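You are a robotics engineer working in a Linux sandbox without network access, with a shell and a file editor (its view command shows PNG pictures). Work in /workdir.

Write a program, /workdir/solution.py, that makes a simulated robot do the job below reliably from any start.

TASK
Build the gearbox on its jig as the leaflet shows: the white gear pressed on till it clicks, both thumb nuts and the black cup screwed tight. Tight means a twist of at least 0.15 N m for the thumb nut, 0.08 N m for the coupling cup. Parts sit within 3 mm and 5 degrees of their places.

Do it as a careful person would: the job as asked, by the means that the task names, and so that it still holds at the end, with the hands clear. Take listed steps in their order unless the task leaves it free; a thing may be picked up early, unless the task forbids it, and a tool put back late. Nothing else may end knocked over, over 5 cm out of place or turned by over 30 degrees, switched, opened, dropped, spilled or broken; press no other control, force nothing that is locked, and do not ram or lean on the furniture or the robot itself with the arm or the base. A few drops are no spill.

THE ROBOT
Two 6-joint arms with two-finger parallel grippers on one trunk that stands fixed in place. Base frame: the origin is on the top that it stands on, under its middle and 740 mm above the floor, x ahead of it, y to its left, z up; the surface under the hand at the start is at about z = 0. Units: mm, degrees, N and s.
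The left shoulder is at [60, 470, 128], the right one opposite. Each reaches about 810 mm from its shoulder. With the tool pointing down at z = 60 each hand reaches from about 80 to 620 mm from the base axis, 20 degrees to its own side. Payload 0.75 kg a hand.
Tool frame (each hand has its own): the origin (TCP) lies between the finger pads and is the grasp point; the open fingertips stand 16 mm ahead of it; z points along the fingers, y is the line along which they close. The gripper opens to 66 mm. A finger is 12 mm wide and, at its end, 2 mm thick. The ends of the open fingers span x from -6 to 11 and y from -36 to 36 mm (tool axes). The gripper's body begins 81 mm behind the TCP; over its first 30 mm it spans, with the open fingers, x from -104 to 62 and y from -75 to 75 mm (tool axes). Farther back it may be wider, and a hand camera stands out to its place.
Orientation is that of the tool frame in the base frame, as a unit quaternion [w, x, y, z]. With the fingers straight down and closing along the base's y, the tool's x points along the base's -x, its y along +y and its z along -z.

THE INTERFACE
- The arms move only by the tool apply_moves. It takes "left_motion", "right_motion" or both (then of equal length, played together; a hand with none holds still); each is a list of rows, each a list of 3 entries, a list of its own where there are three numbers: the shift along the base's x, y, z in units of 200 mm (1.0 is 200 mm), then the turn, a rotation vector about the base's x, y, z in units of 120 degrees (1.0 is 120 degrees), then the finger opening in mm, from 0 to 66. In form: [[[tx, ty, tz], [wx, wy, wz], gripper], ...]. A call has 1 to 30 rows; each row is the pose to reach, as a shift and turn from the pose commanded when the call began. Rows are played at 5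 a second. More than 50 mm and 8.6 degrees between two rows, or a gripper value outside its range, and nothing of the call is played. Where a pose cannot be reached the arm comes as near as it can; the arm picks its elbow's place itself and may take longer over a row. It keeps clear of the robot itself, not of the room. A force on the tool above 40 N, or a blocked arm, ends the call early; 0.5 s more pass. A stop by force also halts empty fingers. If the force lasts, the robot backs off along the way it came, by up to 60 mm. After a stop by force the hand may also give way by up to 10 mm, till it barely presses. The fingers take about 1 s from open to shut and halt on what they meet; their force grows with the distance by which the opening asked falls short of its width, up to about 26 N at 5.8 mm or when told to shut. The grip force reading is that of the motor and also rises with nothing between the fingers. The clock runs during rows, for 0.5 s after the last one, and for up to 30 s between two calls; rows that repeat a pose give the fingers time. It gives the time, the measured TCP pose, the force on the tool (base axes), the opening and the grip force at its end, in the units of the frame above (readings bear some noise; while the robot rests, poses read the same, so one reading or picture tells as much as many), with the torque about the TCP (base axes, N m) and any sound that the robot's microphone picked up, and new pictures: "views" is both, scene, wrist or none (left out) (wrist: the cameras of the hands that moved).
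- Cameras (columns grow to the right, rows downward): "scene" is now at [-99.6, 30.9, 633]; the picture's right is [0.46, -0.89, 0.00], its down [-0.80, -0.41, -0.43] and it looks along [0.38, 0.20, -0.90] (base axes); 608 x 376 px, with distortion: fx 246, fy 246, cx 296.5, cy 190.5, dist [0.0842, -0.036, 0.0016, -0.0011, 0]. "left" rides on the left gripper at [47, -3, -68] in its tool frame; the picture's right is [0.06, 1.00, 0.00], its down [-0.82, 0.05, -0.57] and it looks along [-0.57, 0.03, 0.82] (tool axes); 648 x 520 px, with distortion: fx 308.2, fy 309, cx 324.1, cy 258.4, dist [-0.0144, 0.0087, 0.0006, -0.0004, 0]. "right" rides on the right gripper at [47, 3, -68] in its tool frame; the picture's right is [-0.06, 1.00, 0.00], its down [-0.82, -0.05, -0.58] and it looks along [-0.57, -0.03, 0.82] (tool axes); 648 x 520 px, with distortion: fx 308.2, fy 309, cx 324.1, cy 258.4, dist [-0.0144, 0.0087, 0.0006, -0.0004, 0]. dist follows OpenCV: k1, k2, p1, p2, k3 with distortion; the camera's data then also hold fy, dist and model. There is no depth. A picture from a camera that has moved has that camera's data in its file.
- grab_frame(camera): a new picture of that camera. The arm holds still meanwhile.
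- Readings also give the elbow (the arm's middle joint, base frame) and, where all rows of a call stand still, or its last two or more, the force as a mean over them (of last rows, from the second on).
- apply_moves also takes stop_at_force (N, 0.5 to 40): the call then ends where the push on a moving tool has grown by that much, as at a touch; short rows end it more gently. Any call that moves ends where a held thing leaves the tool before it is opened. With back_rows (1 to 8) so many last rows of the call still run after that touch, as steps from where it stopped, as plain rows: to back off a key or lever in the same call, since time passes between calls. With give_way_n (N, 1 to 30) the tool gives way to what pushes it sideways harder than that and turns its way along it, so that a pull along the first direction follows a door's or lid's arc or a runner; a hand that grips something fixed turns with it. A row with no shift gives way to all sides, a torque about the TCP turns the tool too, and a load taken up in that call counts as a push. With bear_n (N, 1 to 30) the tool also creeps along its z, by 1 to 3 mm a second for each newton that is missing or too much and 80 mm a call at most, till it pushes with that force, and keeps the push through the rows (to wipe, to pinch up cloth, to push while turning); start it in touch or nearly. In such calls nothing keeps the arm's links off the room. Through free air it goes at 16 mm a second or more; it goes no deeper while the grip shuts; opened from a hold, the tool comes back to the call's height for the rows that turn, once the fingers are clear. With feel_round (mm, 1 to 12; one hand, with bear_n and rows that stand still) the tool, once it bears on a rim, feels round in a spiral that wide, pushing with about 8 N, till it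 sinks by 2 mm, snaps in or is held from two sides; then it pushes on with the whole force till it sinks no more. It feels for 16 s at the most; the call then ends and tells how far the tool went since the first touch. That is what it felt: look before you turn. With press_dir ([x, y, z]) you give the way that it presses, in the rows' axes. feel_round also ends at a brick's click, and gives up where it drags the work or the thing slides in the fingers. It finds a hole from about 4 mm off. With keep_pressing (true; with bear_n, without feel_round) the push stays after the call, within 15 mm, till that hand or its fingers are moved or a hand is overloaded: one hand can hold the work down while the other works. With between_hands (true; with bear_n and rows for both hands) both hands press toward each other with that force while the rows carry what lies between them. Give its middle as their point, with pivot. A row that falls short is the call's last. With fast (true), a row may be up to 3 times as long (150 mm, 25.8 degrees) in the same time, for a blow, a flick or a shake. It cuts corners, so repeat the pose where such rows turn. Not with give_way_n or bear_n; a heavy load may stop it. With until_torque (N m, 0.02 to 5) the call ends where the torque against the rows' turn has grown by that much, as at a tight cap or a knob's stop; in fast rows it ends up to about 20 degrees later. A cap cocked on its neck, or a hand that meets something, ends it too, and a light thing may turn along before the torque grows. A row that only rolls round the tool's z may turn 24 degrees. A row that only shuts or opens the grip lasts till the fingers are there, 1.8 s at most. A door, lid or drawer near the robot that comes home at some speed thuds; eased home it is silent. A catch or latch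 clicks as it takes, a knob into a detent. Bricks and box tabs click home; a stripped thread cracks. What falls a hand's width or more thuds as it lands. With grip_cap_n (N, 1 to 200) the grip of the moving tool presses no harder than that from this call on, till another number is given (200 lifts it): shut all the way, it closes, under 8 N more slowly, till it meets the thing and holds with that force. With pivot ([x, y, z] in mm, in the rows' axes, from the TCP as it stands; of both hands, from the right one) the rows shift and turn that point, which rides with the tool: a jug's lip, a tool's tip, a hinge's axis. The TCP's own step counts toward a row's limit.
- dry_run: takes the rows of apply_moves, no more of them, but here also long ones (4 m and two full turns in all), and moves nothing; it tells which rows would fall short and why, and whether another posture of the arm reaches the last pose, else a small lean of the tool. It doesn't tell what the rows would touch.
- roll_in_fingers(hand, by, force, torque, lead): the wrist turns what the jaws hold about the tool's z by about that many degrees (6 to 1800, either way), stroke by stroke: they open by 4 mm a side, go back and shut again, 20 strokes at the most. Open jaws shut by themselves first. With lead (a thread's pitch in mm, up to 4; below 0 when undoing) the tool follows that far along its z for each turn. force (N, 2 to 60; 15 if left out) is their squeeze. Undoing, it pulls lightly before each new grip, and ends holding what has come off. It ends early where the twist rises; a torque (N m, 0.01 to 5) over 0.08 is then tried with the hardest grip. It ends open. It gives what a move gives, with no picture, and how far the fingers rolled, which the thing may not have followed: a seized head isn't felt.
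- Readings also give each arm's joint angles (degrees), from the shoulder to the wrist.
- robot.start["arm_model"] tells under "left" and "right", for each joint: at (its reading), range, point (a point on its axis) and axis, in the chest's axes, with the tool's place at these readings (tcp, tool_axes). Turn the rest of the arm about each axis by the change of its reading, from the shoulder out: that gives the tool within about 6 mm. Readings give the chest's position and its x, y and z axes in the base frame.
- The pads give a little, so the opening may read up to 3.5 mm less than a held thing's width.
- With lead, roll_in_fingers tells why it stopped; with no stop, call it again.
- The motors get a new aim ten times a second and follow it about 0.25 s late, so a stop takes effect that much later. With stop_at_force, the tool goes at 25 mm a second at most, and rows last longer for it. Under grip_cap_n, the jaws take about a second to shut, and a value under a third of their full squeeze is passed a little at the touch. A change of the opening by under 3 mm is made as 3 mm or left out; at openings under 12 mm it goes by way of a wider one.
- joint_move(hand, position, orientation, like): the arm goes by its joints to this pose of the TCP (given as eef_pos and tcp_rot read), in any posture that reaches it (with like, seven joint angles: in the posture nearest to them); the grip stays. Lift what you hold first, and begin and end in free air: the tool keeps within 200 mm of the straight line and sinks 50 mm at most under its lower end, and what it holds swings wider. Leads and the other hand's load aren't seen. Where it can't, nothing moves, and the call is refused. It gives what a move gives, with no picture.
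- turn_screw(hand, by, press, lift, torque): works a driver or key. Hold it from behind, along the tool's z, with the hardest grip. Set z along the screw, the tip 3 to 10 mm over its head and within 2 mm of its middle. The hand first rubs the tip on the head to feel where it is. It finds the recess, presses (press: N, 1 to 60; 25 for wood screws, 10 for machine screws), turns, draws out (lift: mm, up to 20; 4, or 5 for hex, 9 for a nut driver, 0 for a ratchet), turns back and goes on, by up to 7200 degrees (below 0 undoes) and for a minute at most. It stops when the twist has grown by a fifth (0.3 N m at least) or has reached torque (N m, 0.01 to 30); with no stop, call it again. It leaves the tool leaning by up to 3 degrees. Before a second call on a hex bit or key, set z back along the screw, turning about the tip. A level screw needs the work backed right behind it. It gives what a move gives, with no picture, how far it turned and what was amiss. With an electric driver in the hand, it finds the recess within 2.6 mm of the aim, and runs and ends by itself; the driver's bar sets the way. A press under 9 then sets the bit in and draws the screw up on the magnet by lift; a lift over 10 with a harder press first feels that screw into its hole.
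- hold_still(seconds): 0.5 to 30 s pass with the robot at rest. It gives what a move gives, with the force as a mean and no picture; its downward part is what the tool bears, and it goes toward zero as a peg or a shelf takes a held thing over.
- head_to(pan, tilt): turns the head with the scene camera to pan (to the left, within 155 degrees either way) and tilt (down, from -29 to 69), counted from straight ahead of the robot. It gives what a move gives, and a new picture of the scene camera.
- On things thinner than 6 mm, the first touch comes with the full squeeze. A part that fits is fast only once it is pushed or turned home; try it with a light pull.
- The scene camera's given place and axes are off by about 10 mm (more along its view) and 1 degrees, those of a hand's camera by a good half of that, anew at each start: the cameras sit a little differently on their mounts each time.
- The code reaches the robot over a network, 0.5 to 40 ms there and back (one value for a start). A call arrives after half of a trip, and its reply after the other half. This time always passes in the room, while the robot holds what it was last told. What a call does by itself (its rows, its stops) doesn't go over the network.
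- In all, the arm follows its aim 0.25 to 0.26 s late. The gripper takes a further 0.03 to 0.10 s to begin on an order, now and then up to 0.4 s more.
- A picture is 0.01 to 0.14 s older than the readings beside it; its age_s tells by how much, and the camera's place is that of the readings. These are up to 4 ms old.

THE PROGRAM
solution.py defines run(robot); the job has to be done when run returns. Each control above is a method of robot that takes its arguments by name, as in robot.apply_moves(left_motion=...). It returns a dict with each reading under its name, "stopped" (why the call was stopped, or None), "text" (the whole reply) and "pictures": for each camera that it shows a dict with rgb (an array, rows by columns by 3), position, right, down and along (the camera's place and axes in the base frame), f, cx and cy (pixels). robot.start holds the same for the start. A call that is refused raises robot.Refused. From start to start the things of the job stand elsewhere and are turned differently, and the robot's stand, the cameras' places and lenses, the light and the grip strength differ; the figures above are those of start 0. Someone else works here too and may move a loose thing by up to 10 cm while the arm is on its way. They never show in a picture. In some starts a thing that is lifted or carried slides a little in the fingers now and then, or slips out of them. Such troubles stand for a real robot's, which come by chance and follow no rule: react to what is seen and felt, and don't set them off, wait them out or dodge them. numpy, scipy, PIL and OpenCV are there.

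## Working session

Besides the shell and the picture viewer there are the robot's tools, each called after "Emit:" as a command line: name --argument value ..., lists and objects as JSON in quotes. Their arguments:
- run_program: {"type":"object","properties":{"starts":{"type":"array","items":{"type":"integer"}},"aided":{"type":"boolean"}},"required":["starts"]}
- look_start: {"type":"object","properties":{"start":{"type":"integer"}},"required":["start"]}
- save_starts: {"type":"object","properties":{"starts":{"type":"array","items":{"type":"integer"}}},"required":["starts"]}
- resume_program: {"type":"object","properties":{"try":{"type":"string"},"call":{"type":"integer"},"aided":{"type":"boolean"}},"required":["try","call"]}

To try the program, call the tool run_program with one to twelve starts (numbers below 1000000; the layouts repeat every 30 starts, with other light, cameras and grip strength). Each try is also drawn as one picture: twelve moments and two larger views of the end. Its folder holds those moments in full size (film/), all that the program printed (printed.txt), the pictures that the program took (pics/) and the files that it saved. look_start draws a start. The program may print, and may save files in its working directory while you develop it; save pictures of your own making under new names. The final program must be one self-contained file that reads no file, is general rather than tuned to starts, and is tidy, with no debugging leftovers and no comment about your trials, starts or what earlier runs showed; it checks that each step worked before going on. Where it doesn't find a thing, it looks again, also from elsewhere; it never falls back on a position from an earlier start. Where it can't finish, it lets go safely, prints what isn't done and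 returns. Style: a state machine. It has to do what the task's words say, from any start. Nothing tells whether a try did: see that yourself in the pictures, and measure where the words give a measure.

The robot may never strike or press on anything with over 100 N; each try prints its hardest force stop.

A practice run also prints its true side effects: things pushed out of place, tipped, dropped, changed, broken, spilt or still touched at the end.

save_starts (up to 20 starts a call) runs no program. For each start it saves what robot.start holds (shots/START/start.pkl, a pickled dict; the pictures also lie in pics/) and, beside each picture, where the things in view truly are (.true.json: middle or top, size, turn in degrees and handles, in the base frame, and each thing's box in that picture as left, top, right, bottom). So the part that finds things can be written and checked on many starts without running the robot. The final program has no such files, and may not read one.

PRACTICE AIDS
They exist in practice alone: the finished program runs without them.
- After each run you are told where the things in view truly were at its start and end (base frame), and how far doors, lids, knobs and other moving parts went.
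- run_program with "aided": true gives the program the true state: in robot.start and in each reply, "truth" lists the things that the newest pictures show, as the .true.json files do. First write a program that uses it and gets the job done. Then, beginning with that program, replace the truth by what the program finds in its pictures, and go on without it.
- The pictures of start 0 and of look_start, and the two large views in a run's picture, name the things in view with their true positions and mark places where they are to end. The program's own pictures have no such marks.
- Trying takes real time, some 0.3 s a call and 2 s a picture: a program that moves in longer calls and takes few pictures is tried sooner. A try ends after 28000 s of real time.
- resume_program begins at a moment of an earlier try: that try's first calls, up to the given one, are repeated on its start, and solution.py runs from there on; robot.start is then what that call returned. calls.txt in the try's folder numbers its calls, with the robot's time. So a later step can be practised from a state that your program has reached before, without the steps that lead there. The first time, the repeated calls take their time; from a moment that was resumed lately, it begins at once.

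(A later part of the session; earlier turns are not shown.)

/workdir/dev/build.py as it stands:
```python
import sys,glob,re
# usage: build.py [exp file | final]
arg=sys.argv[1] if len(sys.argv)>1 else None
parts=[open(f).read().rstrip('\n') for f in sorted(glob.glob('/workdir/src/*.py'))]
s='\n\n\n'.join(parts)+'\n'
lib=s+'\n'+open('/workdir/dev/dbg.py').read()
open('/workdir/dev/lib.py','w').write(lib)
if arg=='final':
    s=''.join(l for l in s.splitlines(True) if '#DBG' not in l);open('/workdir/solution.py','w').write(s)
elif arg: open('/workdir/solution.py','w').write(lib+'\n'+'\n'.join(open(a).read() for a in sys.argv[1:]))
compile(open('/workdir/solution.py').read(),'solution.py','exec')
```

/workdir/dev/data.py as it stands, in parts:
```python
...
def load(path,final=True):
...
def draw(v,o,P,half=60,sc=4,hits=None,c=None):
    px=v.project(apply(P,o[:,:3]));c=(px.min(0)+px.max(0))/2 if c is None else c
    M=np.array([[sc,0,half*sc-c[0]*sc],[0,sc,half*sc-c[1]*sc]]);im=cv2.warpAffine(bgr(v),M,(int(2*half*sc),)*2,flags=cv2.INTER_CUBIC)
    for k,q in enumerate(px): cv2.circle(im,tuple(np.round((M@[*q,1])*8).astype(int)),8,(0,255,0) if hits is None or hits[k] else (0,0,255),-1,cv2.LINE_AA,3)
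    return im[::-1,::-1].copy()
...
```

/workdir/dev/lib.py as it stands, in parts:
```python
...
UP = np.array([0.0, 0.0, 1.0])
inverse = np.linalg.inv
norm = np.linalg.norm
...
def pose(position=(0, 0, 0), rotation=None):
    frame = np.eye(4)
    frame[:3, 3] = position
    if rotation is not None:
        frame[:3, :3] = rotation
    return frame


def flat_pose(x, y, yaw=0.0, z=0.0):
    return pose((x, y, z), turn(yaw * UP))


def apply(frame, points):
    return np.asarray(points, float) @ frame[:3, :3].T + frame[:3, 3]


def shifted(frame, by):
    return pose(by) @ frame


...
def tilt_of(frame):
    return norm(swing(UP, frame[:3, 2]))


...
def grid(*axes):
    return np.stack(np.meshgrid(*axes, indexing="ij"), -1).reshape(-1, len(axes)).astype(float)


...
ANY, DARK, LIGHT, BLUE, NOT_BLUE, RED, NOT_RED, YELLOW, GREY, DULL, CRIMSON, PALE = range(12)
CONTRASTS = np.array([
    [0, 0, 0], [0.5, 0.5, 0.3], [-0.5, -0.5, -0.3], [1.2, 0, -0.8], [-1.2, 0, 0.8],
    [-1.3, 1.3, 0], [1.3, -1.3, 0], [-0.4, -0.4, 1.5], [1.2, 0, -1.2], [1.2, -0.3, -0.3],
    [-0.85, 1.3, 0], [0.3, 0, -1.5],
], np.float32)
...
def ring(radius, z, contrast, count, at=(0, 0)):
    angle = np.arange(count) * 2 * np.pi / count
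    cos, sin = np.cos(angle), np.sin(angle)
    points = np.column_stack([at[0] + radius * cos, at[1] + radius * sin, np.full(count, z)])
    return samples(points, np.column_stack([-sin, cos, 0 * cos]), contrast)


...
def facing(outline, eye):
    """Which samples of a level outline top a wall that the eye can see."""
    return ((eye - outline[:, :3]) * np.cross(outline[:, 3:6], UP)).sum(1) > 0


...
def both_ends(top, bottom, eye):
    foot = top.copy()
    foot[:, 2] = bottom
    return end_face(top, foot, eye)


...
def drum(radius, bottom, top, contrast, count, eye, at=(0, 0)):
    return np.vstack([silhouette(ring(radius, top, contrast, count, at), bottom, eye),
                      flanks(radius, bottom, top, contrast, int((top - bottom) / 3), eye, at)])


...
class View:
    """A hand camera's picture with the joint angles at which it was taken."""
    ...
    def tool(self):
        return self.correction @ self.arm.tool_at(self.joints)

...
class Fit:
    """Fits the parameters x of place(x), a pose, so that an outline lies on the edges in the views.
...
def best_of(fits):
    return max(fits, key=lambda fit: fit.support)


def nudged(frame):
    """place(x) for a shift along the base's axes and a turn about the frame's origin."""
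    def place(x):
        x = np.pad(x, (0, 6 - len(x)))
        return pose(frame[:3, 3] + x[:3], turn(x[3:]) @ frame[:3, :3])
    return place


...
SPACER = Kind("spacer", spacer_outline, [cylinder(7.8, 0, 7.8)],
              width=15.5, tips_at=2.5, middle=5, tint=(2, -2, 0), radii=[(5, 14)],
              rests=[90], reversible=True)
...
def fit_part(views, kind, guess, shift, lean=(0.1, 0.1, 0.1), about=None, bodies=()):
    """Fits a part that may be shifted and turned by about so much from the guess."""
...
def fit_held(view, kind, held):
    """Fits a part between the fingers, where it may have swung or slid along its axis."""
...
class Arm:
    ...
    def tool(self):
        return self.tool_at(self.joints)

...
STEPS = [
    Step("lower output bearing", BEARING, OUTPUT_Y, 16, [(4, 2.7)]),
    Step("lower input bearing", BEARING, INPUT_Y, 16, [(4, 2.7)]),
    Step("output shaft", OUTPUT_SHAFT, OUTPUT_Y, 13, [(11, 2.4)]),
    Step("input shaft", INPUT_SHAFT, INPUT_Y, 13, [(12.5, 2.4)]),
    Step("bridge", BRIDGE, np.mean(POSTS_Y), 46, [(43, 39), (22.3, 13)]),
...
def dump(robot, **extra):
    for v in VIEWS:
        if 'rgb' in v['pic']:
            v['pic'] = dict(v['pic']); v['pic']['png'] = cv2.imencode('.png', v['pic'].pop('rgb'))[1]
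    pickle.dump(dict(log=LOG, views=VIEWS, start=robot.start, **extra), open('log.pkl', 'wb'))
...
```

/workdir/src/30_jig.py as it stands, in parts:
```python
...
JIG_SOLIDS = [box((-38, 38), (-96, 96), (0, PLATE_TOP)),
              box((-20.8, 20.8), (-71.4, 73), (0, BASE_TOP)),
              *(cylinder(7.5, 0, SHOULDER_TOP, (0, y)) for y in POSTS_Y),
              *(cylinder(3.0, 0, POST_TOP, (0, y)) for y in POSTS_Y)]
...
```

```bash
cd /workdir; for f in runs/03[0-9]_*/out.txt runs/040_*/out.txt; do awk -v F=$f '/spacer/{s=1} /white gear/{s=0} s&&/ check \[/{print F, $0}' $f; done | cut -c1-170 | head -80; cat dev/dbg.py | head -90
```

```text
runs/032_start1/out.txt [525]  check [-0.33  0.8  -0.16] 1.36 0.93 spacer [333. 250.  66.] 1 1.0 | err [-0.4  0.7 -0.3] tilt 0 [62.0, 70.0] 
runs/032_start12/out.txt [595]  check [-0.17 -0.31  0.25] 1.07 0.69 spacer [333. 235.  66.] 1 1.0 | err [-0.2 -0.4  0.1] tilt 0 [62.0, 70.0] 
runs/032_start15/out.txt [616]  check [-0.52  0.69 -0.24] 0.5 0.89 spacer [324. 240.  66.] 1 1.0 | err [-0.5  0.6 -0.3] tilt 0 [62.0, 70.0] 
runs/032_start17/out.txt [520]  check [-0.85  0.22  0.45] 0.56 0.89 spacer [341. 245.  66.] 1 1.0 | err [-0.9  0.1  0.3] tilt 0 [62.0, 70.0] 
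runs/032_start23/out.txt [544]  check [-0.42  0.58 -0.22] 0.16 0.88 spacer [326. 293.  66.] 0 1.0 | err [-0.4  0.4 -0.3] tilt 0 [62.0, 70.0] 
runs/032_start28/out.txt [514]  check [ 0.41  0.14 -0.47] 0.71 0.81 spacer [337. 240.  65.] 1 1.0 | err [ 0.4  0.  -0.6] tilt 0 [62.0, 70.0] 
runs/032_start3/out.txt [477]  check [-0.53  0.64 -0.22] 0.85 0.86 spacer [324. 292.  66.] 1 1.0 | err [-0.5  0.5 -0.3] tilt 0 [62.0, 70.0] 
runs/032_start4/out.txt [582]  check [-0.72  0.55  0.19] 0.25 0.86 spacer [326. 241.  66.] 0 1.0 | err [-0.7  0.4  0.1] tilt 0 [62.0, 70.0] 
runs/032_start6/out.txt [541]  check [-0.62  0.45 -0.21] 0.74 0.91 spacer [333. 241.  66.] 1 1.0 | err [-0.6  0.3 -0.3] tilt 0 [62.0, 70.0] 
runs/033_start16/out.txt [523]  check [-0.12  0.79  0.27] 5.12 0.85 spacer [336. 236.  66.] 5 1.0 | err [-0.4  0.9  0.2] tilt 0 [62.0, 70.0] 
runs/033_start18/out.txt [575]  check [ 0.6  -0.7   0.06] 3.31 0.62 spacer [336. 241.  66.] 3 1.0 | err [-0.6 -0.9 -0. ] tilt 0 [62.0, 70.0] 
runs/033_start19/out.txt [611]  check [-0.22 -0.14  1.12] 5.87 0.62 spacer [334. 237.  67.] 6 1.0 | err [-0.6 -0.1  1. ] tilt 0 [62.0, 70.0] 
runs/033_start20/out.txt [601]  check [ 0.02 -0.12  0.39] 5.21 0.8 spacer [338. 190.  66.] 5 1.0 | err [-0.1  0.1  0.3] tilt 0 [62.0, 70.0] 
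runs/033_start22/out.txt [566]  check [ 0.73 -0.36 -0.2 ] 4.82 0.67 spacer [335. 240.  66.] 5 1.0 | err [ 0.5 -0.3 -0.3] tilt 0 [62.0, 70.0] 
runs/033_start26/out.txt [529]  check [ 0.52 -0.45  0.04] 5.68 0.63 spacer [332. 142.  66.] 6 1.0 | err [ 0.2 -0.3 -0.1] tilt 0 [62.0, 70.0] 
runs/033_start27/out.txt [524]  check [-0.43 -0.34  1.15] 5.76 0.81 spacer [329. 238.  67.] 6 1.0 | err [-0.8 -0.3  1. ] tilt 0 [62.0, 70.0] 
runs/033_start9/out.txt [620]  check [0.02 0.16 0.71] 4.84 0.78 spacer [325. 186.  67.] 5 1.0 | err [-0.3  0.1  0.6] tilt 0 [62.0, 70.0] 
runs/036_start30/out.txt [602]  check [ 0.36 -0.19  0.34] 6.17 0.8 spacer [336. 241.  66.] 6 1.0 | err [0.2 0.  0.2] tilt 0 [62.0, 70.0] 
runs/036_start32/out.txt [164]  check [ 0.04 -0.26  0.45] 0.19 0.71 output shaft [336. 102.  41.] 0 1.0 | err [-0.   0.1 -0.6] tilt 0 [13.0, 70.0] 
runs/036_start32/out.txt [194]  check [-0.4   0.58 -0.23] 0.71 0.84 input shaft [336. 140.  51.] 1 1.0 | err [ 0.   0.2 -0.3] tilt 0 [13.0, 89.0] 
runs/036_start32/out.txt [280]  check [-0.29  0.04  0.02] 0.84 0.7 bridge [336. 119.  50.] 1 1.0 | err [-0.2  0.2 -2.1] tilt 0 [46.0, 58.0] 
runs/036_start32/out.txt [316]  check [-0.32 -0.38  6.28] 1.14 0.94 thumb nut [336. 180.  67.] 1 1.0 | err [-0.2  0.2 -0.3] tilt 0 [60.0, 73.0] 
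runs/036_start32/out.txt [418]  check [-0.12 -0.4  -0.01] 0.62 0.91 thumb nut [336. 180.  60.] 1 1.0 | err [-0.1  0.2  0.4] tilt 0 [54.0, 67.0] 
runs/036_start32/out.txt [469]  check [-0.    0.28  6.15] 1.19 0.94 thumb nut [336.  57.  67.] 1 1.0 | err [ 0.1  0.  -0.5] tilt 0 [60.0, 73.0] 
runs/036_start32/out.txt [639]  check [0.1  0.37 0.14] 0.36 0.89 thumb nut [336.  58.  61.] 0 1.0 | err [0.1 0.1 0.5] tilt 0 [54.0, 67.0] 
runs/036_start32/out.txt [668]  check [-0.24  0.38 -0.06] 0.42 0.95 bearing [336. 102.  58.] 0 1.0 | err [-0.3 -0.3 -0.2] tilt 0 [54.0, 62.0] 
runs/036_start32/out.txt [707]  check [-0.22  0.22 -0.33] 0.46 0.97 bearing [336. 139.  58.] 0 1.0 | err [-0.2  0.  -0.4] tilt 0 [54.0, 62.0] 
runs/036_start32/out.txt [741]  check [0.02 0.13 0.7 ] 5.3 0.84 spacer [336. 140.  67.] 5 1.0 | err [-0.3  0.2  0.6] tilt 0 [62.0, 70.0] 
runs/036_start37/out.txt [600]  check [0.45 0.11 0.67] 6.69 0.81 spacer [333. 242.  67.] 7 1.0 | err [0.2 0.3 0.5] tilt 0 [62.0, 70.0] 
runs/036_start40/out.txt [572]  check [0.27 0.31 0.5 ] 5.49 0.85 spacer [328. 232.  66.] 5 1.0 | err [0.  0.4 0.4] tilt 0 [62.0, 70.0] 
runs/036_start41/out.txt [814]  check [ 0.06 -0.34  0.48] 6.52 0.75 spacer [333. 227.  66.] 7 1.0 | err [-0.3 -0.2  0.4] tilt 0 [62.0, 70.0] 
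runs/036_start42/out.txt [584]  check [ 0.26 -0.13  0.25] 6.14 0.78 spacer [333. 236.  66.] 6 1.0 | err [-0.1 -0.1  0.1] tilt 0 [62.0, 70.0] 
runs/036_start43/out.txt [640]  check [ 0.24 -0.15  0.34] 5.08 0.67 spacer [346. 149.  66.] 5 1.0 | err [-0.  -0.1  0.2] tilt 0 [62.0, 70.0] 
runs/036_start44/out.txt [651]  check [-0.09 -0.    0.29] 4.62 0.8 spacer [339. 288.  66.] 5 1.0 | err [-0.3  0.   0.2] tilt 0 [62.0, 70.0] 
runs/036_start51/out.txt [673]  check [-0.09  0.42  0.15] 4.47 0.83 spacer [329. 186.  66.] 4 1.0 | err [-0.3  0.5  0. ] tilt 0 [62.0, 70.0] 
runs/036_start54/out.txt [642]  check [-0.28 -0.32  0.97] 6.92 0.67 spacer [276. 141.  67.] 7 1.0 | err [-0.7 -0.2  0.8] tilt 0 [62.0, 70.0] 
runs/036_start55/out.txt [621]  check [ 0.28 -0.15  0.43] 6.82 0.83 spacer [341. 249.  66.] 7 1.0 | err [0.1 0.1 0.3] tilt 0 [62.0, 70.0] 
runs/036_start57/out.txt [592]  check [-0.16 -0.2   0.64] 5.89 0.88 spacer [329. 239.  67.] 6 1.0 | err [-0.4 -0.   0.5] tilt 0 [62.0, 70.0] 
runs/040_start65/out.txt [710]  check [-0.05  0.03  0.18] 5.34 0.8 spacer [337. 245.  66.] 5 1.0 | err [-0.3  0.1  0.1] tilt 0 [62.0, 70.0] 
runs/040_start68/out.txt [747]  check [ 0.17 -0.22 -0.17] 4.97 0.78 spacer [332. 245.  66.] 5 1.0 | err [-0.1 -0.1 -0.3] tilt 0 [62.0, 70.0] 
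runs/040_start69/out.txt [147]  check [ 0.07  0.06 -0.45] 0.79 1.0 bearing [326. 186.  19.] 1 1.0 | err [ 0.  -0.1 -0.6] tilt 0 [16.0, 24.0] 
runs/040_start69/out.txt [190]  check [-0.43  0.42  0.34] 0.26 0.74 output shaft [325. 149.  41.] 0 1.0 | err [-0.4 -0.2 -0.8] tilt 0 [13.0, 70.0] 
runs/040_start69/out.txt [225]  check [-0.41  0.79 -0.13] 0.7 0.85 input shaft [326. 186.  51.] 1 1.0 | err [ 0.   0.5 -0.2] tilt 0 [13.0, 89.0] 
runs/040_start69/out.txt [314]  check [-0.09  0.1   0.21] 0.76 0.74 bridge [325. 165.  50.] 1 1.0 | err [-0.   0.3 -1.9] tilt 0 [46.0, 58.0] 
runs/040_start69/out.txt [341]  check [-0.19 -0.57  6.18] 1.64 0.93 thumb nut [326. 226.  67.] 2 1.0 | err [-0.1  0.2 -0.4] tilt 0 [60.0, 73.0] 
runs/040_start69/out.txt [457]  check [-0.25 -0.07  0.1 ] 1.98 0.83 thumb nut [326. 226.  61.] 2 1.0 | err [-0.2  0.3  0.5] tilt 0 [54.0, 67.0] 
runs/040_start69/out.txt [514]  check [-0.13  0.24  6.46] 1.43 0.94 thumb nut [324. 104.  67.] 1 1.0 | err [-0.   0.1 -0.1] tilt 0 [60.0, 73.0] 
runs/040_start69/out.txt [649]  check [0.01 0.37 0.31] 0.37 0.94 thumb nut [324. 104.  61.] 0 1.0 | err [0.  0.1 0.7] tilt 0 [54.0, 67.0] 
runs/040_start69/out.txt [679]  check [-0.01  0.25 -0.12] 0.88 0.96 bearing [325. 148.  58.] 1 1.0 | err [-0.1  0.6 -0.2] tilt 0 [54.0, 62.0] 
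runs/040_start69/out.txt [721]  check [ 0.03  0.41 -0.51] 0.99 0.98 bearing [326. 186.  57.] 1 1.0 | err [-0.   0.3 -0.6] tilt 0 [54.0, 62.0] 
runs/040_start69/out.txt [758]  check [0.4  0.2  0.13] 5.52 0.75 spacer [326. 186.  66.] 6 1.0 | err [0.2 0.3 0. ] tilt 0 [62.0, 70.0] 
runs/040_start76/out.txt [753]  check [0.01 0.83 0.25] 5.24 0.88 spacer [336. 236.  66.] 5 1.0 | err [-0.2  0.9  0.1] tilt 0 [62.0, 70.0] 
runs/040_start77/out.txt [106]  check [-0.12  0.04 -0.4 ] 0.98 1.0 bearing [343. 207.  19.] 1 1.0 | err [-0.2  0.4 -0.5] tilt 0 [16.0, 24.0] 
runs/040_start77/out.txt [130]  check [-0.3   0.04 -0.32] 0.38 1.0 bearing [343. 245.  20.] 0 1.0 | err [-0.3 -0.1 -0.4] tilt 0 [16.0, 24.0] 
runs/040_start77/out.txt [159]  check [ 0.16 -0.22  0.61] 0.35 0.76 output shaft [343. 207.  42.] 0 1.0 | err [-0.   0.1 -0.5] tilt 0 [13.0, 70.0] 
runs/040_start77/out.txt [192]  check [-0.67  0.43  0.01] 0.36 0.86 input shaft [343. 245.  51.] 0 1.0 | err [-0.4  0.3 -0.1] tilt 0 [13.0, 89.0] 
runs/040_start77/out.txt [232]  check [-0.37 -0.1   0.24] 0.19 0.71 bridge [343. 224.  50.] 0 1.0 | err [-0.4  0.  -1.9] tilt 0 [46.0, 58.0] 
runs/040_start77/out.txt [257]  check [-0.39 -0.46  6.46] 0.63 0.96 thumb nut [343. 285.  67.] 1 1.0 | err [-0.4  0.2 -0.1] tilt 0 [60.0, 73.0] 
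runs/040_start77/out.txt [356]  check [-0.1  -0.44  0.12] 1.09 0.93 thumb nut [343. 285.  61.] 1 1.0 | err [-0.2  0.   0.5] tilt 0 [54.0, 67.0] 
runs/040_start77/out.txt [379]  check [-0.29 -0.24  6.27] 0.77 0.92 thumb nut [343. 163.  67.] 1 1.0 | err [-0.3 -0.4 -0.3] tilt 0 [60.0, 73.0] 
runs/040_start77/out.txt [493]  check [-0.46  0.12  0.48] 0.7 0.93 thumb nut [343. 163.  61.] 1 1.0 | err [-0.5 -0.2  0.9] tilt 0 [54.0, 67.0] 
runs/040_start77/out.txt [512]  check [-0.26 -0.35 13.54] 28.91 0.99 bearing [343. 205.  71.] 29 1.0 | err [-0.5  0.1 -0. ] tilt 30 [59.0, 83.0] 
runs/040_start77/out.txt [538]  check [-0.41  0.15 -0.15] 0.76 0.96 bearing [343. 207.  58.] 1 1.0 | err [-0.5 -0.5 -0.2] tilt 0 [54.0, 62.0] 
runs/040_start77/out.txt [599]  check [-0.31  0.36 -0.48] 0.58 0.98 bearing [343. 245.  57.] 1 1.0 | err [-0.3  0.3 -0.6] tilt 0 [54.0, 62.0] 
runs/040_start77/out.txt [627]  check [-0.35 -0.03  0.62] 5.71 0.79 spacer [343. 245.  66.] 6 1.0 | err [-0.5  0.2  0.5] tilt 0 [62.0, 70.0] 
runs/040_start78/out.txt [791]  check [-0.07  0.14  0.26] 4.53 0.78 spacer [335. 242.  66.] 5 1.0 | err [-0.3  0.2  0.1] tilt 0 [62.0, 70.0] 
import pickle, time
LOG, VIEWS, TAG = [], [], ['']
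np.set_printoptions(precision=2, suppress=True, linewidth=170)
def dump(robot, **extra):
    for v in VIEWS:
        if 'rgb' in v['pic']:
            v['pic'] = dict(v['pic']); v['pic']['png'] = cv2.imencode('.png', v['pic'].pop('rgb'))[1]
    pickle.dump(dict(log=LOG, views=VIEWS, start=robot.start, **extra), open('log.pkl', 'wb'))
NAMES={'bearing':'sealed bearing','input shaft':'input shaft','output shaft':'geared output shaft','bridge':'bearing bridge','spacer':'gear spacer','thumb nut':'thumb nut','white gear':'drive gear','cup':'coupling cup'}
LIMIT=[2300];OUT=[];FIRST=[0];STATES={};START=[None]
def say(*a):
    if not OUT: OUT.append(open('out.txt','w'))
    print(f'[{len(LOG)+FIRST[0]}]',*[round(float(x),2) if isinstance(x,float) else x for x in a],file=OUT[0],flush=True)
def record(arm):
    r=arm.reply;LOG.append(dict(side=arm.side,cmd=arm.command,q=arm.joints,tool=arm.tool,reply={k:v for k,v in r.items() if k not in("pictures","truth")}))
    odd=[l[:160] for l in r['text'].splitlines() if ': [' not in l and not l.startswith(('left_','right_','time','stops so')) and 'torque grew' not in l]
    if odd: say('  !!',odd)
def note(job,state):
    TAG[0]=f'{state.__name__} {job.step.name}';say('##',TAG[0],LOG[-1]['reply']['time'] if LOG else 0)
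    if LOG and LOG[-1]['reply']['time']>LIMIT[0]: job.visits.update({getattr(job,n):99 for n in 'pick search fit check recover set_down'.split()})
    P=lambda p:p and (p.kind.name,p.pose.copy(),p.support)
    STATES[len(LOG)+FIRST[0]]=dict(state=state.__name__,arms={a.side:(a.base,a.offsets,a.mount,a.command.copy(),a.opening,a.heard) for a in(job.left,job.right)},arm=job.arm.side,jig=job.jig,leaflets=[(f,[s.corners for s in S]) for f,S in job.leaflets],steps=len(job.steps),
        loose=[P(p) for p in job.loose],fitted=[P(p) for p in job.fitted],part=P(job.part),index=[k for k,p in enumerate(job.loose) if p is job.part],stands=[s[0] for s in job.stands],held=job.held,fastened=job.fastened)
def keep(fit):
    if hasattr(fit,'outline'): VIEWS[-1].setdefault('fits',[]).append((fit.outline_for.__name__,[inverse(v.correction)@fit.pose for v in fit.views]))
def versus(job,part):
    tr=START[0].get('truth');c=apply(part.pose,UP*part.kind.height/2);head=(part.kind.name,c.round(),round(tilt_of(part.pose)),round(part.support,2))
    if not tr: return head
    s=[t for t in tr if t['name']=='input shaft'][0]['centre'];W=job.jig@pose((75-s[0],225-s[1],0))
    for v in VIEWS[::-1]:
        T=[t for t in v['truth'] or [] if t['name']==NAMES[part.kind.name]]
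        t=min(T,key=lambda t:norm(apply(W,t['centre'])-c),default=None)
        if t and (norm(apply(W,t['centre'])-c)<25 or part.kind not in(BEARING,NUT)): return (*head,'| err',(c-apply(W,t['centre'])).round(1),'tilt',t['tilt'],t['foot_top_z'],'' if v is VIEWS[-1] else 'old')
    return (*head,'| NO TRUTH')
RESUME=None
def debug(robot):
    START[0]=robot.start
    if RESUME:
        d=pickle.load(open(f'/workdir/runs/{RESUME[0]}/log.pkl','rb'));s=d['states'][RESUME[1]];FIRST[0]=RESUME[1];now=robot.start;robot.start=START[0]=d['start']
    job=Job(robot)
    if RESUME:
        K={st.kind.name:st.kind for st in STEPS};P=lambda p:p and Part(K[p[0]],*p[1:])
        for a in(job.left,job.right):
            a.read(now);a.base,a.offsets,a.mount,a.command,a.opening,a.heard=s['arms'][a.side]
        job.arm=getattr(job,s['arm']);job.jig=s['jig'];job.leaflets=[(f,[Solid(c) for c in C]) for f,C in s['leaflets']] if 'leaflets' in s else [(job.jig@flat_pose(180,0),[leaflet_solid((-214,214))])];job.surveyed=True;job.steps=job.steps[-s['steps']:];job.loose=[P(p) for p in s['loose']];job.fitted=[P(p) for p in s['fitted']]
        job.part=job.loose[s['index'][0]] if s['index'] else P(s['part']);job.stands=[(f,STAND_SOLIDS) for f in s['stands']];job.held=s['held'];job.fastened=s['fastened'];job.survey=getattr(job,RESUME[2] if len(RESUME)>2 else s['state'])
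    try: job.run()
    finally: say('END',time.process_time());dump(robot,cal=(job.jig,job.left.offsets,job.left.mount),right=(job.right.base,job.right.offsets,job.right.mount),states=STATES,first=FIRST[0])
TORQUES=[]
def torques():
    s=' '.join(f'{q-TORQUES[0][0]:.0f}:{100*t:.0f}' for q,t in TORQUES);TORQUES.clear();return s
```

```bash
cd /workdir; export OMP_NUM_THREADS=1; python dev/build.py >/dev/null; cat > dev/spset.py <<'E'
# data set of seat checks: (run, step name, [views], seat, bodies)
from data import *
import json
class Fixed:
    def __init__(s,tool,mount): s.t,s.mount=tool,mount
    def tool_at(s,q): return s.t
def frozen(v): 
    return dict(pic={k:x for k,x in v.picture.items() if k not in('rgb',)},tool=v.tool,mount=v.arm.mount,gap=v.gap)
def thaw(f):
    p=dict(f['pic']);p['rgb']=cv2.imdecode(p['png'],1);return View(Fixed(f['tool'],f['mount']),p,None,f['gap'])
def bodies_at(jig,n): return [(jig@s.seat,s.kind.solids) for s in STEPS[:n]]
def correct(v,jig,n,wide=False):
    spread,reaches=np.array([0.7,0.7,0.4,0.15,0.15,0.2]),(3,2,1.5)
    if wide:
        span=np.arange(-24,24.1,1.)
        f=max((Fit([v],jig_outline,nudged(jig@flat_pose(0,0,a)),[24]*3+[3]*3,(9,6,4,2.5,1.5,1.5),grid(span,span,(-12,0,12)),JIG_SOLIDS,bodies_at(jig,n)) for a in(-6,-3,0,3,6)),key=lambda f:f.evidence)
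    else: f=Fit([v],jig_outline,nudged(jig),spread,reaches,None,JIG_SOLIDS,bodies_at(jig,n))
    if f.support>.45: v.correction=jig@inverse(f.pose)@v.correction
    return f
if __name__=='__main__':
    S=[]
    for r in sorted(glob.glob('/workdir/runs/03[2-9]_*/log.pkl')+glob.glob('/workdir/runs/040_*/log.pkl')):
        try: d=load(r)
        except Exception as e: print(r,e);continue
        if d.get('jig') is None: continue
        for tag,n,pos in(('check spacer',10,True),('check upper input bearing',9,False)):
            vs=[v for v in d['V'] if v.tag==tag][-2:]
            if len(vs)==2:
                for v in vs: correct(v,d['jig'],n)
                S.append(dict(run=r.split('/')[-2],pos=pos,views=[frozen(v) for v in vs],jig=d['jig']))
    pickle.dump(S,open('/workdir/dev/spacer.pkl','wb'));print(len(S),sum(s['pos'] for s in S))
E
cd dev; timeout 500 python -u spset.py; cat ../runs/042_start125/pics/004_left.json; sed -n 1,6p ../runs/042_start125/calls.txt
```

```text
73 35
{"position": [367.3, 424.6, 347.0], "right": [-0.9594, 0.282, -0.0001], "down": [0.2314, 0.7876, 0.5712], "along": [0.1612, 0.548, -0.8208], "f": 308.2, "cx": 324.1, "cy": 258.4, "fy": 309.0, "dist": [-0.0144, 0.0087, 0.0006, -0.0004, 0], "model": "radial", "age_s": 0.107}1 2.6 s apply_moves
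2 6.3 s apply_moves
3 7.0 s apply_moves
4 10.7 s apply_moves
5 11.4 s apply_moves
6 14.9 s apply_moves
```

```bash
cd /workdir/dev; export OMP_NUM_THREADS=1; cat > sp2.py <<'E'
from spset import *
S=[s for s in pickle.load(open('spacer.pkl','rb')) if not s['run'].startswith('042')]
mount=S[0]['views'][0]['mount'];jig=flat_pose(335,220,0)
def one(run,n,k):
    p=json.load(open(f'../runs/{run}/pics/{n}_left.json'));rgb=cv2.imread(f'../runs/{run}/pics/{n}_left.png')[...,::-1].copy()
    p['png']=cv2.imencode('.png',rgb)[1]
    cam=pose(p['position'],Rotation.from_matrix(np.column_stack([p[a] for a in('right','down','along')])).as_matrix())
    v=thaw(dict(pic=p,tool=cam@inverse(mount),mount=mount,gap=66));f=correct(v,jig,k,True);f2=correct(v,jig,k);print(n,f.x.round(1),round(f.support,2),round(f2.support,2));return frozen(v)
a,b,c=[one('042_start125',n,10) for n in(713,715,718)]
S+=[dict(run='042_125a',pos=True,views=[a,b],jig=jig),dict(run='042_125b',pos=True,views=[a,c],jig=jig)]
S+=[dict(run='042_125n',pos=False,views=[one('042_start125',n,9) for n in(684,686)],jig=jig)]
pickle.dump(S,open('spacer.pkl','wb'))
ims=[]
for s in S[-3:]+[s for s in S if s['pos']][10:14]:
    vs=[thaw(f) for f in s['views']];seat=s['jig']@STEPS[9].seat;B=[(s['jig'],JIG_SOLIDS)]+bodies_at(s['jig'],9)
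    f=best_of(fit_part(vs,SPACER,shifted(seat,l*UP),(2,2,3),(5,5,.5),bodies=B) for l in np.arange(0,29,2.5))
    print(s['run'],(f.pose-seat)[:3,3].round(1),round(tilt_of(f.pose)),round(f.support,2))
    for v in vs:
        g=Fit([v],SPACER.outline,nudged(seat),[.01]*3,(1.5,),None,SPACER.solids,B)
        ims.append(draw(v,g.outline,seat,40,3,g.hits))
cv2.imwrite('../v/a.png',np.vstack([np.hstack(ims[::2]),np.hstack(ims[1::2])]))
E
timeout 500 python -u sp2.py
```

```text
713 [-11.9  -0.7   0.1  -0.5   1.2  -0.2] 0.74 0.9
715 [-10.3  -5.4  -3.2  -0.4  -0.5   2.9] 0.72 0.81
718 [-3.3  4.8  2.5 -0.3  3.4 -0.4] 0.52 0.59
684 [-13.3   0.2  -6.1   5.6   7.4   2.4] 0.7 0.6
686 [-10.3  -4.9  -3.2  -0.5  -0.2  -0.1] 0.72 0.81
042_125a [-0.5  0.7  3.2] 6 0.58
042_125b [-1.8  2.2  3.6] 5 0.38
042_125n [-2.2 -1.2 -1.9] 0 0.29
033_start18 [ 0.6 -0.7  0.1] 3 0.62
033_start19 [-0.2 -0.1  1.1] 6 0.62
033_start20 [ 0.  -0.1  0.4] 5 0.8
033_start22 [ 0.7 -0.4 -0.2] 5 0.67
```

View /workdir/v/a.png

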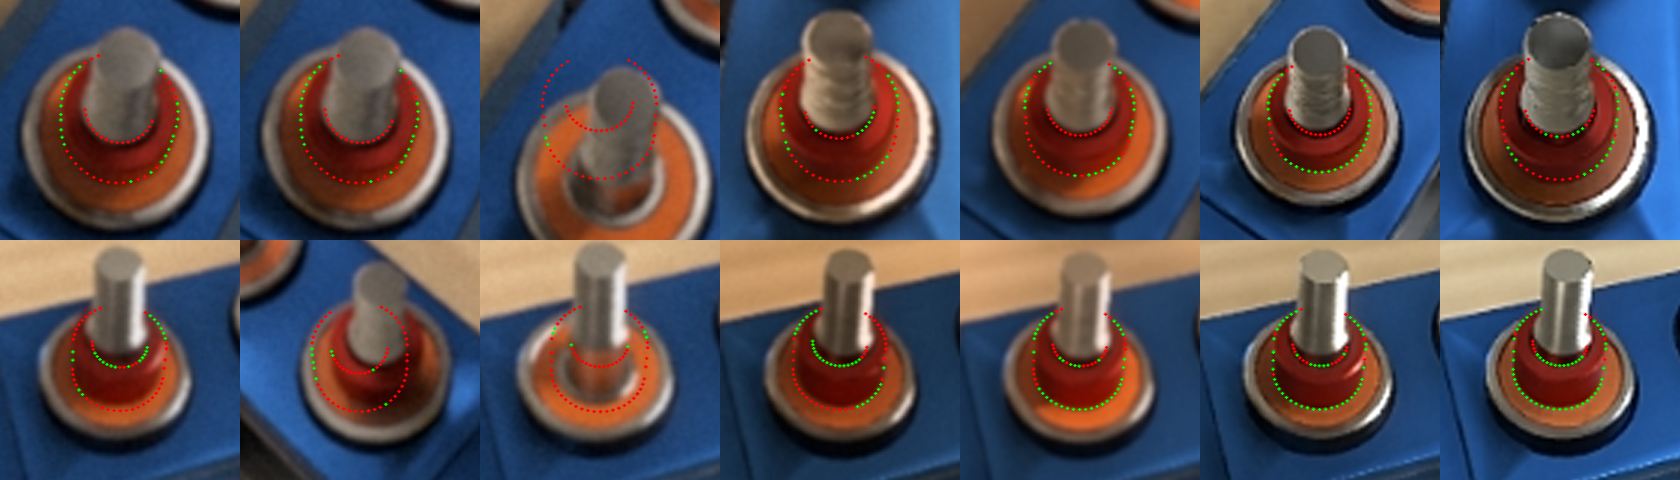

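```bash
cd /workdir/dev; export OMP_NUM_THREADS=1; cat > sp3.py <<'E'
from spset import *
import lib
from multiprocessing import Pool
S=pickle.load(open('spacer.pkl','rb'))
def ev(a):
    s,(r,ro,dull,crim)=a
    lib.CONTRASTS[DULL]=dull;lib.CONTRASTS[CRIMSON]=crim
    def outline(eye):
        bore=ring(r,8,DULL,40);return np.vstack([drum(ro,0.4,7.6,CRIMSON,48,eye),both_ends(bore[facing(bore,eye)],0,eye)])
    SPACER.outline=outline
    vs=[thaw(f) for f in s['views']];seat=s['jig']@STEPS[9].seat;B=[(s['jig'],JIG_SOLIDS)]+bodies_at(s['jig'],9)
    f=best_of(fit_part(vs,SPACER,shifted(seat,l*UP),(2,2,3),(5,5,.5),bodies=B) for l in np.arange(0,8,2.5))
    return f.support,(f.pose-seat)[2,3],tilt_of(f.pose),norm((f.pose-seat)[:2,3])
np.set_printoptions(precision=2,suppress=True,linewidth=200)
D0,C0=(1.2,-.3,-.3),(-.85,1.3,0)
with Pool(2) as P:
    for var in eval(sys.argv[1]):
        R=np.array(P.map(ev,[(s,var) for s in S]));pos=np.array([s['pos'] for s in S]);pos2=pos.copy();pos2[-2]=False
        print(var,'pos',np.sort(R[pos2,0])[[0,1,2,5,17]],'neg',np.sort(R[~pos,0])[[-1,-2,-5,-19]],'high',np.sort(R[pos2,1])[[0,17,-2,-1]],'tilt',np.sort(R[pos2,2])[[17,-1]],'125',R[-3],flush=True)
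E
time timeout 500 python -u sp3.py "[(4.7,7.95,D0,C0),(5.3,7.95,D0,C0),(5.8,7.95,D0,C0),(4.7,7.95,D0,(-1,2,0)),(4.7,7.95,D0,(-.6,2,0)),(5.3,7.95,D0,(-.6,2,0))]"
```

```text
(4.7, 7.95, (1.2, -0.3, -0.3), (-0.85, 1.3, 0)) pos [0.58 0.62 0.62 0.67 0.8 ] neg [0.51 0.48 0.46 0.42] high [-0.2   0.34  1.15  3.24] tilt [5.3  6.92] 125 [0.58 3.24 5.66 0.91]
(5.3, 7.95, (1.2, -0.3, -0.3), (-0.85, 1.3, 0)) pos [0.69 0.71 0.74 0.76 0.87] neg [0.5  0.46 0.45 0.4 ] high [-0.21  0.18  0.81  2.84] tilt [0.55 3.14] 125 [0.71 2.84 1.13 0.89]
(5.8, 7.95, (1.2, -0.3, -0.3), (-0.85, 1.3, 0)) pos [0.7  0.71 0.76 0.8  0.87] neg [0.48 0.47 0.45 0.41] high [-0.26  0.13  0.62  2.65] tilt [3.67 4.76] 125 [0.7  2.65 3.19 0.94]
(4.7, 7.95, (1.2, -0.3, -0.3), (-1, 2, 0)) pos [0.68 0.68 0.69 0.78 0.85] neg [0.54 0.52 0.51 0.46] high [-0.17  0.25  1.04  3.43] tilt [4.93 6.04] 125 [0.68 3.43 5.69 0.96]
(4.7, 7.95, (1.2, -0.3, -0.3), (-0.6, 2, 0)) pos [0.68 0.69 0.71 0.79 0.85] neg [0.53 0.53 0.52 0.45] high [-0.19  0.23  1.    3.43] tilt [4.61 5.92] 125 [0.69 3.43 5.62 0.97]
(5.3, 7.95, (1.2, -0.3, -0.3), (-0.6, 2, 0)) pos [0.78 0.79 0.79 0.87 0.91] neg [0.52 0.51 0.51 0.44] high [-0.32  0.08  0.63  2.85] tilt [0.54 1.58] 125 [0.78 2.85 0.88 0.95]
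real	0m34.357s
user	0m53.062s
sys	0m0.728s
```

```bash
cd /workdir; ls runs/042_start128/film; ls runs/042_start128/pics | grep png | sed -n '38,52p' | tr '\n' ' '
```

```text
00_0s.png
01_27s.png
02_77s.png
03_107s.png
04_136s.png
05_229s.png
06_289s.png
07_421s.png
08_544s.png
09_690s.png
10_986s.png
11_1078s.png
134_left.png 142_left.png 144_left.png 146_left.png 157_left.png 164_left.png 167_left.png 169_left.png 171_left.png 177_left.png 179_left.png 182_left.png 184_left.png 191_left.png 193_left.png 
```

```bash
cd /workdir/dev; export OMP_NUM_THREADS=1; cat > sp4.py <<'E'
from spset import *
import lib
from multiprocessing import Pool
if not os.path.exists('spacer2.pkl'):
    S=[]
    for r in sorted(glob.glob('/workdir/runs/03[2-9]_*/log.pkl')+glob.glob('/workdir/runs/040_*/log.pkl')):
        d=load(r)
        if 'W' not in d: continue
        for v in d['V']:
            if v.tag in('pick spacer','fit spacer') and v.extra.get('fits'):
                t=[t for t in v.truth or [] if t['name']=='gear spacer']
                P=v.extra['fits'][-1][1][0]
                if t and norm(apply(d['W'],t[0]['centre'])-apply(P,4*UP))<6: S.append(dict(v=frozen(v),P=P,c=apply(d['W'],t[0]['centre']),kind='close' if v.gap>30 else v.tag,run=r))
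    pickle.dump(S,open('spacer2.pkl','wb'))
S=pickle.load(open('spacer2.pkl','rb'))
def ev(a):
    s,(r,ro,dull,crim)=a
    lib.CONTRASTS[DULL]=dull;lib.CONTRASTS[CRIMSON]=crim
    def outline(eye):
        bore=ring(r,8,DULL,40);return np.vstack([drum(ro,0.4,7.6,CRIMSON,48,eye),both_ends(bore[facing(bore,eye)],0,eye)])
    SPACER.outline=outline;v=thaw(s['v'])
    if s['kind']=='close': f=fit_part([v],SPACER,shifted(s['P'],s['c']-apply(s['P'],4*UP)),(8,8,4),(.5,.5,.1))
    else: f=fit_held(v,SPACER,inverse(v.tool)@s['P'])
    return f.support,*(v.tool[:3,:3].T@(apply(f.pose,4*UP)-s['c']))
np.set_printoptions(precision=2,suppress=True,linewidth=200)
D0,C0=(1.2,-.3,-.3),(-.85,1.3,0)
K=np.array([s['kind'] for s in S])
with Pool(2) as P:
    for var in eval(sys.argv[1]):
        R=np.array(P.map(ev,[(s,var) for s in S]));print(var)
        for k in sorted(set(K)): print('  ',k,(K==k).sum(),np.sort(R[K==k,0])[[0,1,2,17]],np.median(R[K==k,1:],0),R[K==k,1:].std(0),flush=True)
E
time timeout 500 python -u sp4.py "[(4.7,7.95,D0,C0),(5.2,7.95,D0,C0),(5.2,7.95,D0,(-.6,2,0)),(5.2,7.95,D0,(-1,2,0)),(5.0,7.95,D0,(-1.1,2,0))]"; timeout 100 python -u sp3.py "[(5.0,7.95,D0,(-1.1,2,0)),(5.2,7.95,D0,(-1,2,0))]"
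cd ..; python - <<'E'
import cv2, numpy as np
ims=[cv2.imread(f'runs/042_start128/pics/{n}_left.png') for n in (146,157,164,167,169,171)]
ims=[cv2.resize(i,None,fx=.9,fy=.9,interpolation=cv2.INTER_AREA) for i in ims]
cv2.imwrite('v/a.png',np.vstack([np.hstack(ims[:3]),np.hstack(ims[3:])]))
E
```

```text
(4.7, 7.95, (1.2, -0.3, -0.3), (-0.85, 1.3, 0))
   close 65 [0.   0.59 0.62 0.7 ] [ 0.12  0.01 -0.83] [0.77 0.69 2.46]
   fit spacer 35 [0.69 0.73 0.74 0.88] [ 0.88  0.08 -1.01] [0.34 0.48 0.5 ]
   pick spacer 52 [0.62 0.64 0.64 0.72] [ 0.35  0.25 -0.42] [0.75 0.69 0.82]
(5.2, 7.95, (1.2, -0.3, -0.3), (-0.85, 1.3, 0))
   close 65 [0.   0.81 0.83 0.91] [ 0.25  0.   -0.87] [0.74 0.68 2.54]
   fit spacer 35 [0.67 0.72 0.74 0.89] [ 0.81  0.02 -0.98] [0.35 0.48 0.52]
   pick spacer 52 [0.64 0.65 0.66 0.73] [ 0.37  0.23 -0.4 ] [0.74 0.69 0.81]
(5.2, 7.95, (1.2, -0.3, -0.3), (-0.6, 2, 0))
   close 65 [0.03 0.93 0.93 0.96] [ 0.3   0.03 -0.95] [0.72 0.79 2.56]
   fit spacer 35 [0.67 0.74 0.77 0.89] [ 0.81  0.02 -0.92] [0.35 0.48 0.55]
   pick spacer 52 [0.66 0.67 0.67 0.74] [ 0.38  0.23 -0.37] [0.97 0.69 0.95]
(5.2, 7.95, (1.2, -0.3, -0.3), (-1, 2, 0))
   close 65 [0.   0.9  0.9  0.94] [ 0.28  0.   -0.95] [0.73 0.68 2.56]
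   fit spacer 35 [0.74 0.74 0.74 0.89] [ 0.84  0.01 -0.94] [0.35 0.48 0.55]
   pick spacer 52 [0.66 0.67 0.68 0.74] [ 0.37  0.23 -0.37] [0.75 0.69 0.82]
(5.0, 7.95, (1.2, -0.3, -0.3), (-1.1, 2, 0))
   close 65 [0.   0.71 0.77 0.87] [ 0.22  0.   -0.82] [0.71 0.69 2.5 ]
   fit spacer 35 [0.74 0.74 0.76 0.92] [ 0.85  0.04 -0.94] [0.37 0.48 0.52]
   pick spacer 52 [0.66 0.68 0.68 0.74] [ 0.37  0.22 -0.43] [0.76 0.69 0.81]
(5.0, 7.95, (1.2, -0.3, -0.3), (-1.1, 2, 0)) pos [0.71 0.72 0.75 0.82 0.87] neg [0.54 0.48 0.48 0.46] high [-0.21  0.23  0.84  3.21] tilt [2.7  4.53] 125 [0.76 3.21 3.12 1.01]
(5.2, 7.95, (1.2, -0.3, -0.3), (-1, 2, 0)) pos [0.77 0.78 0.79 0.87 0.91] neg [0.55 0.51 0.48 0.44] high [-0.25  0.13  0.71  2.94] tilt [1.   2.55] 125 [0.82 2.94 1.3  0.99]
real	1m45.993s
user	1m49.646s
sys	0m4.229s
```

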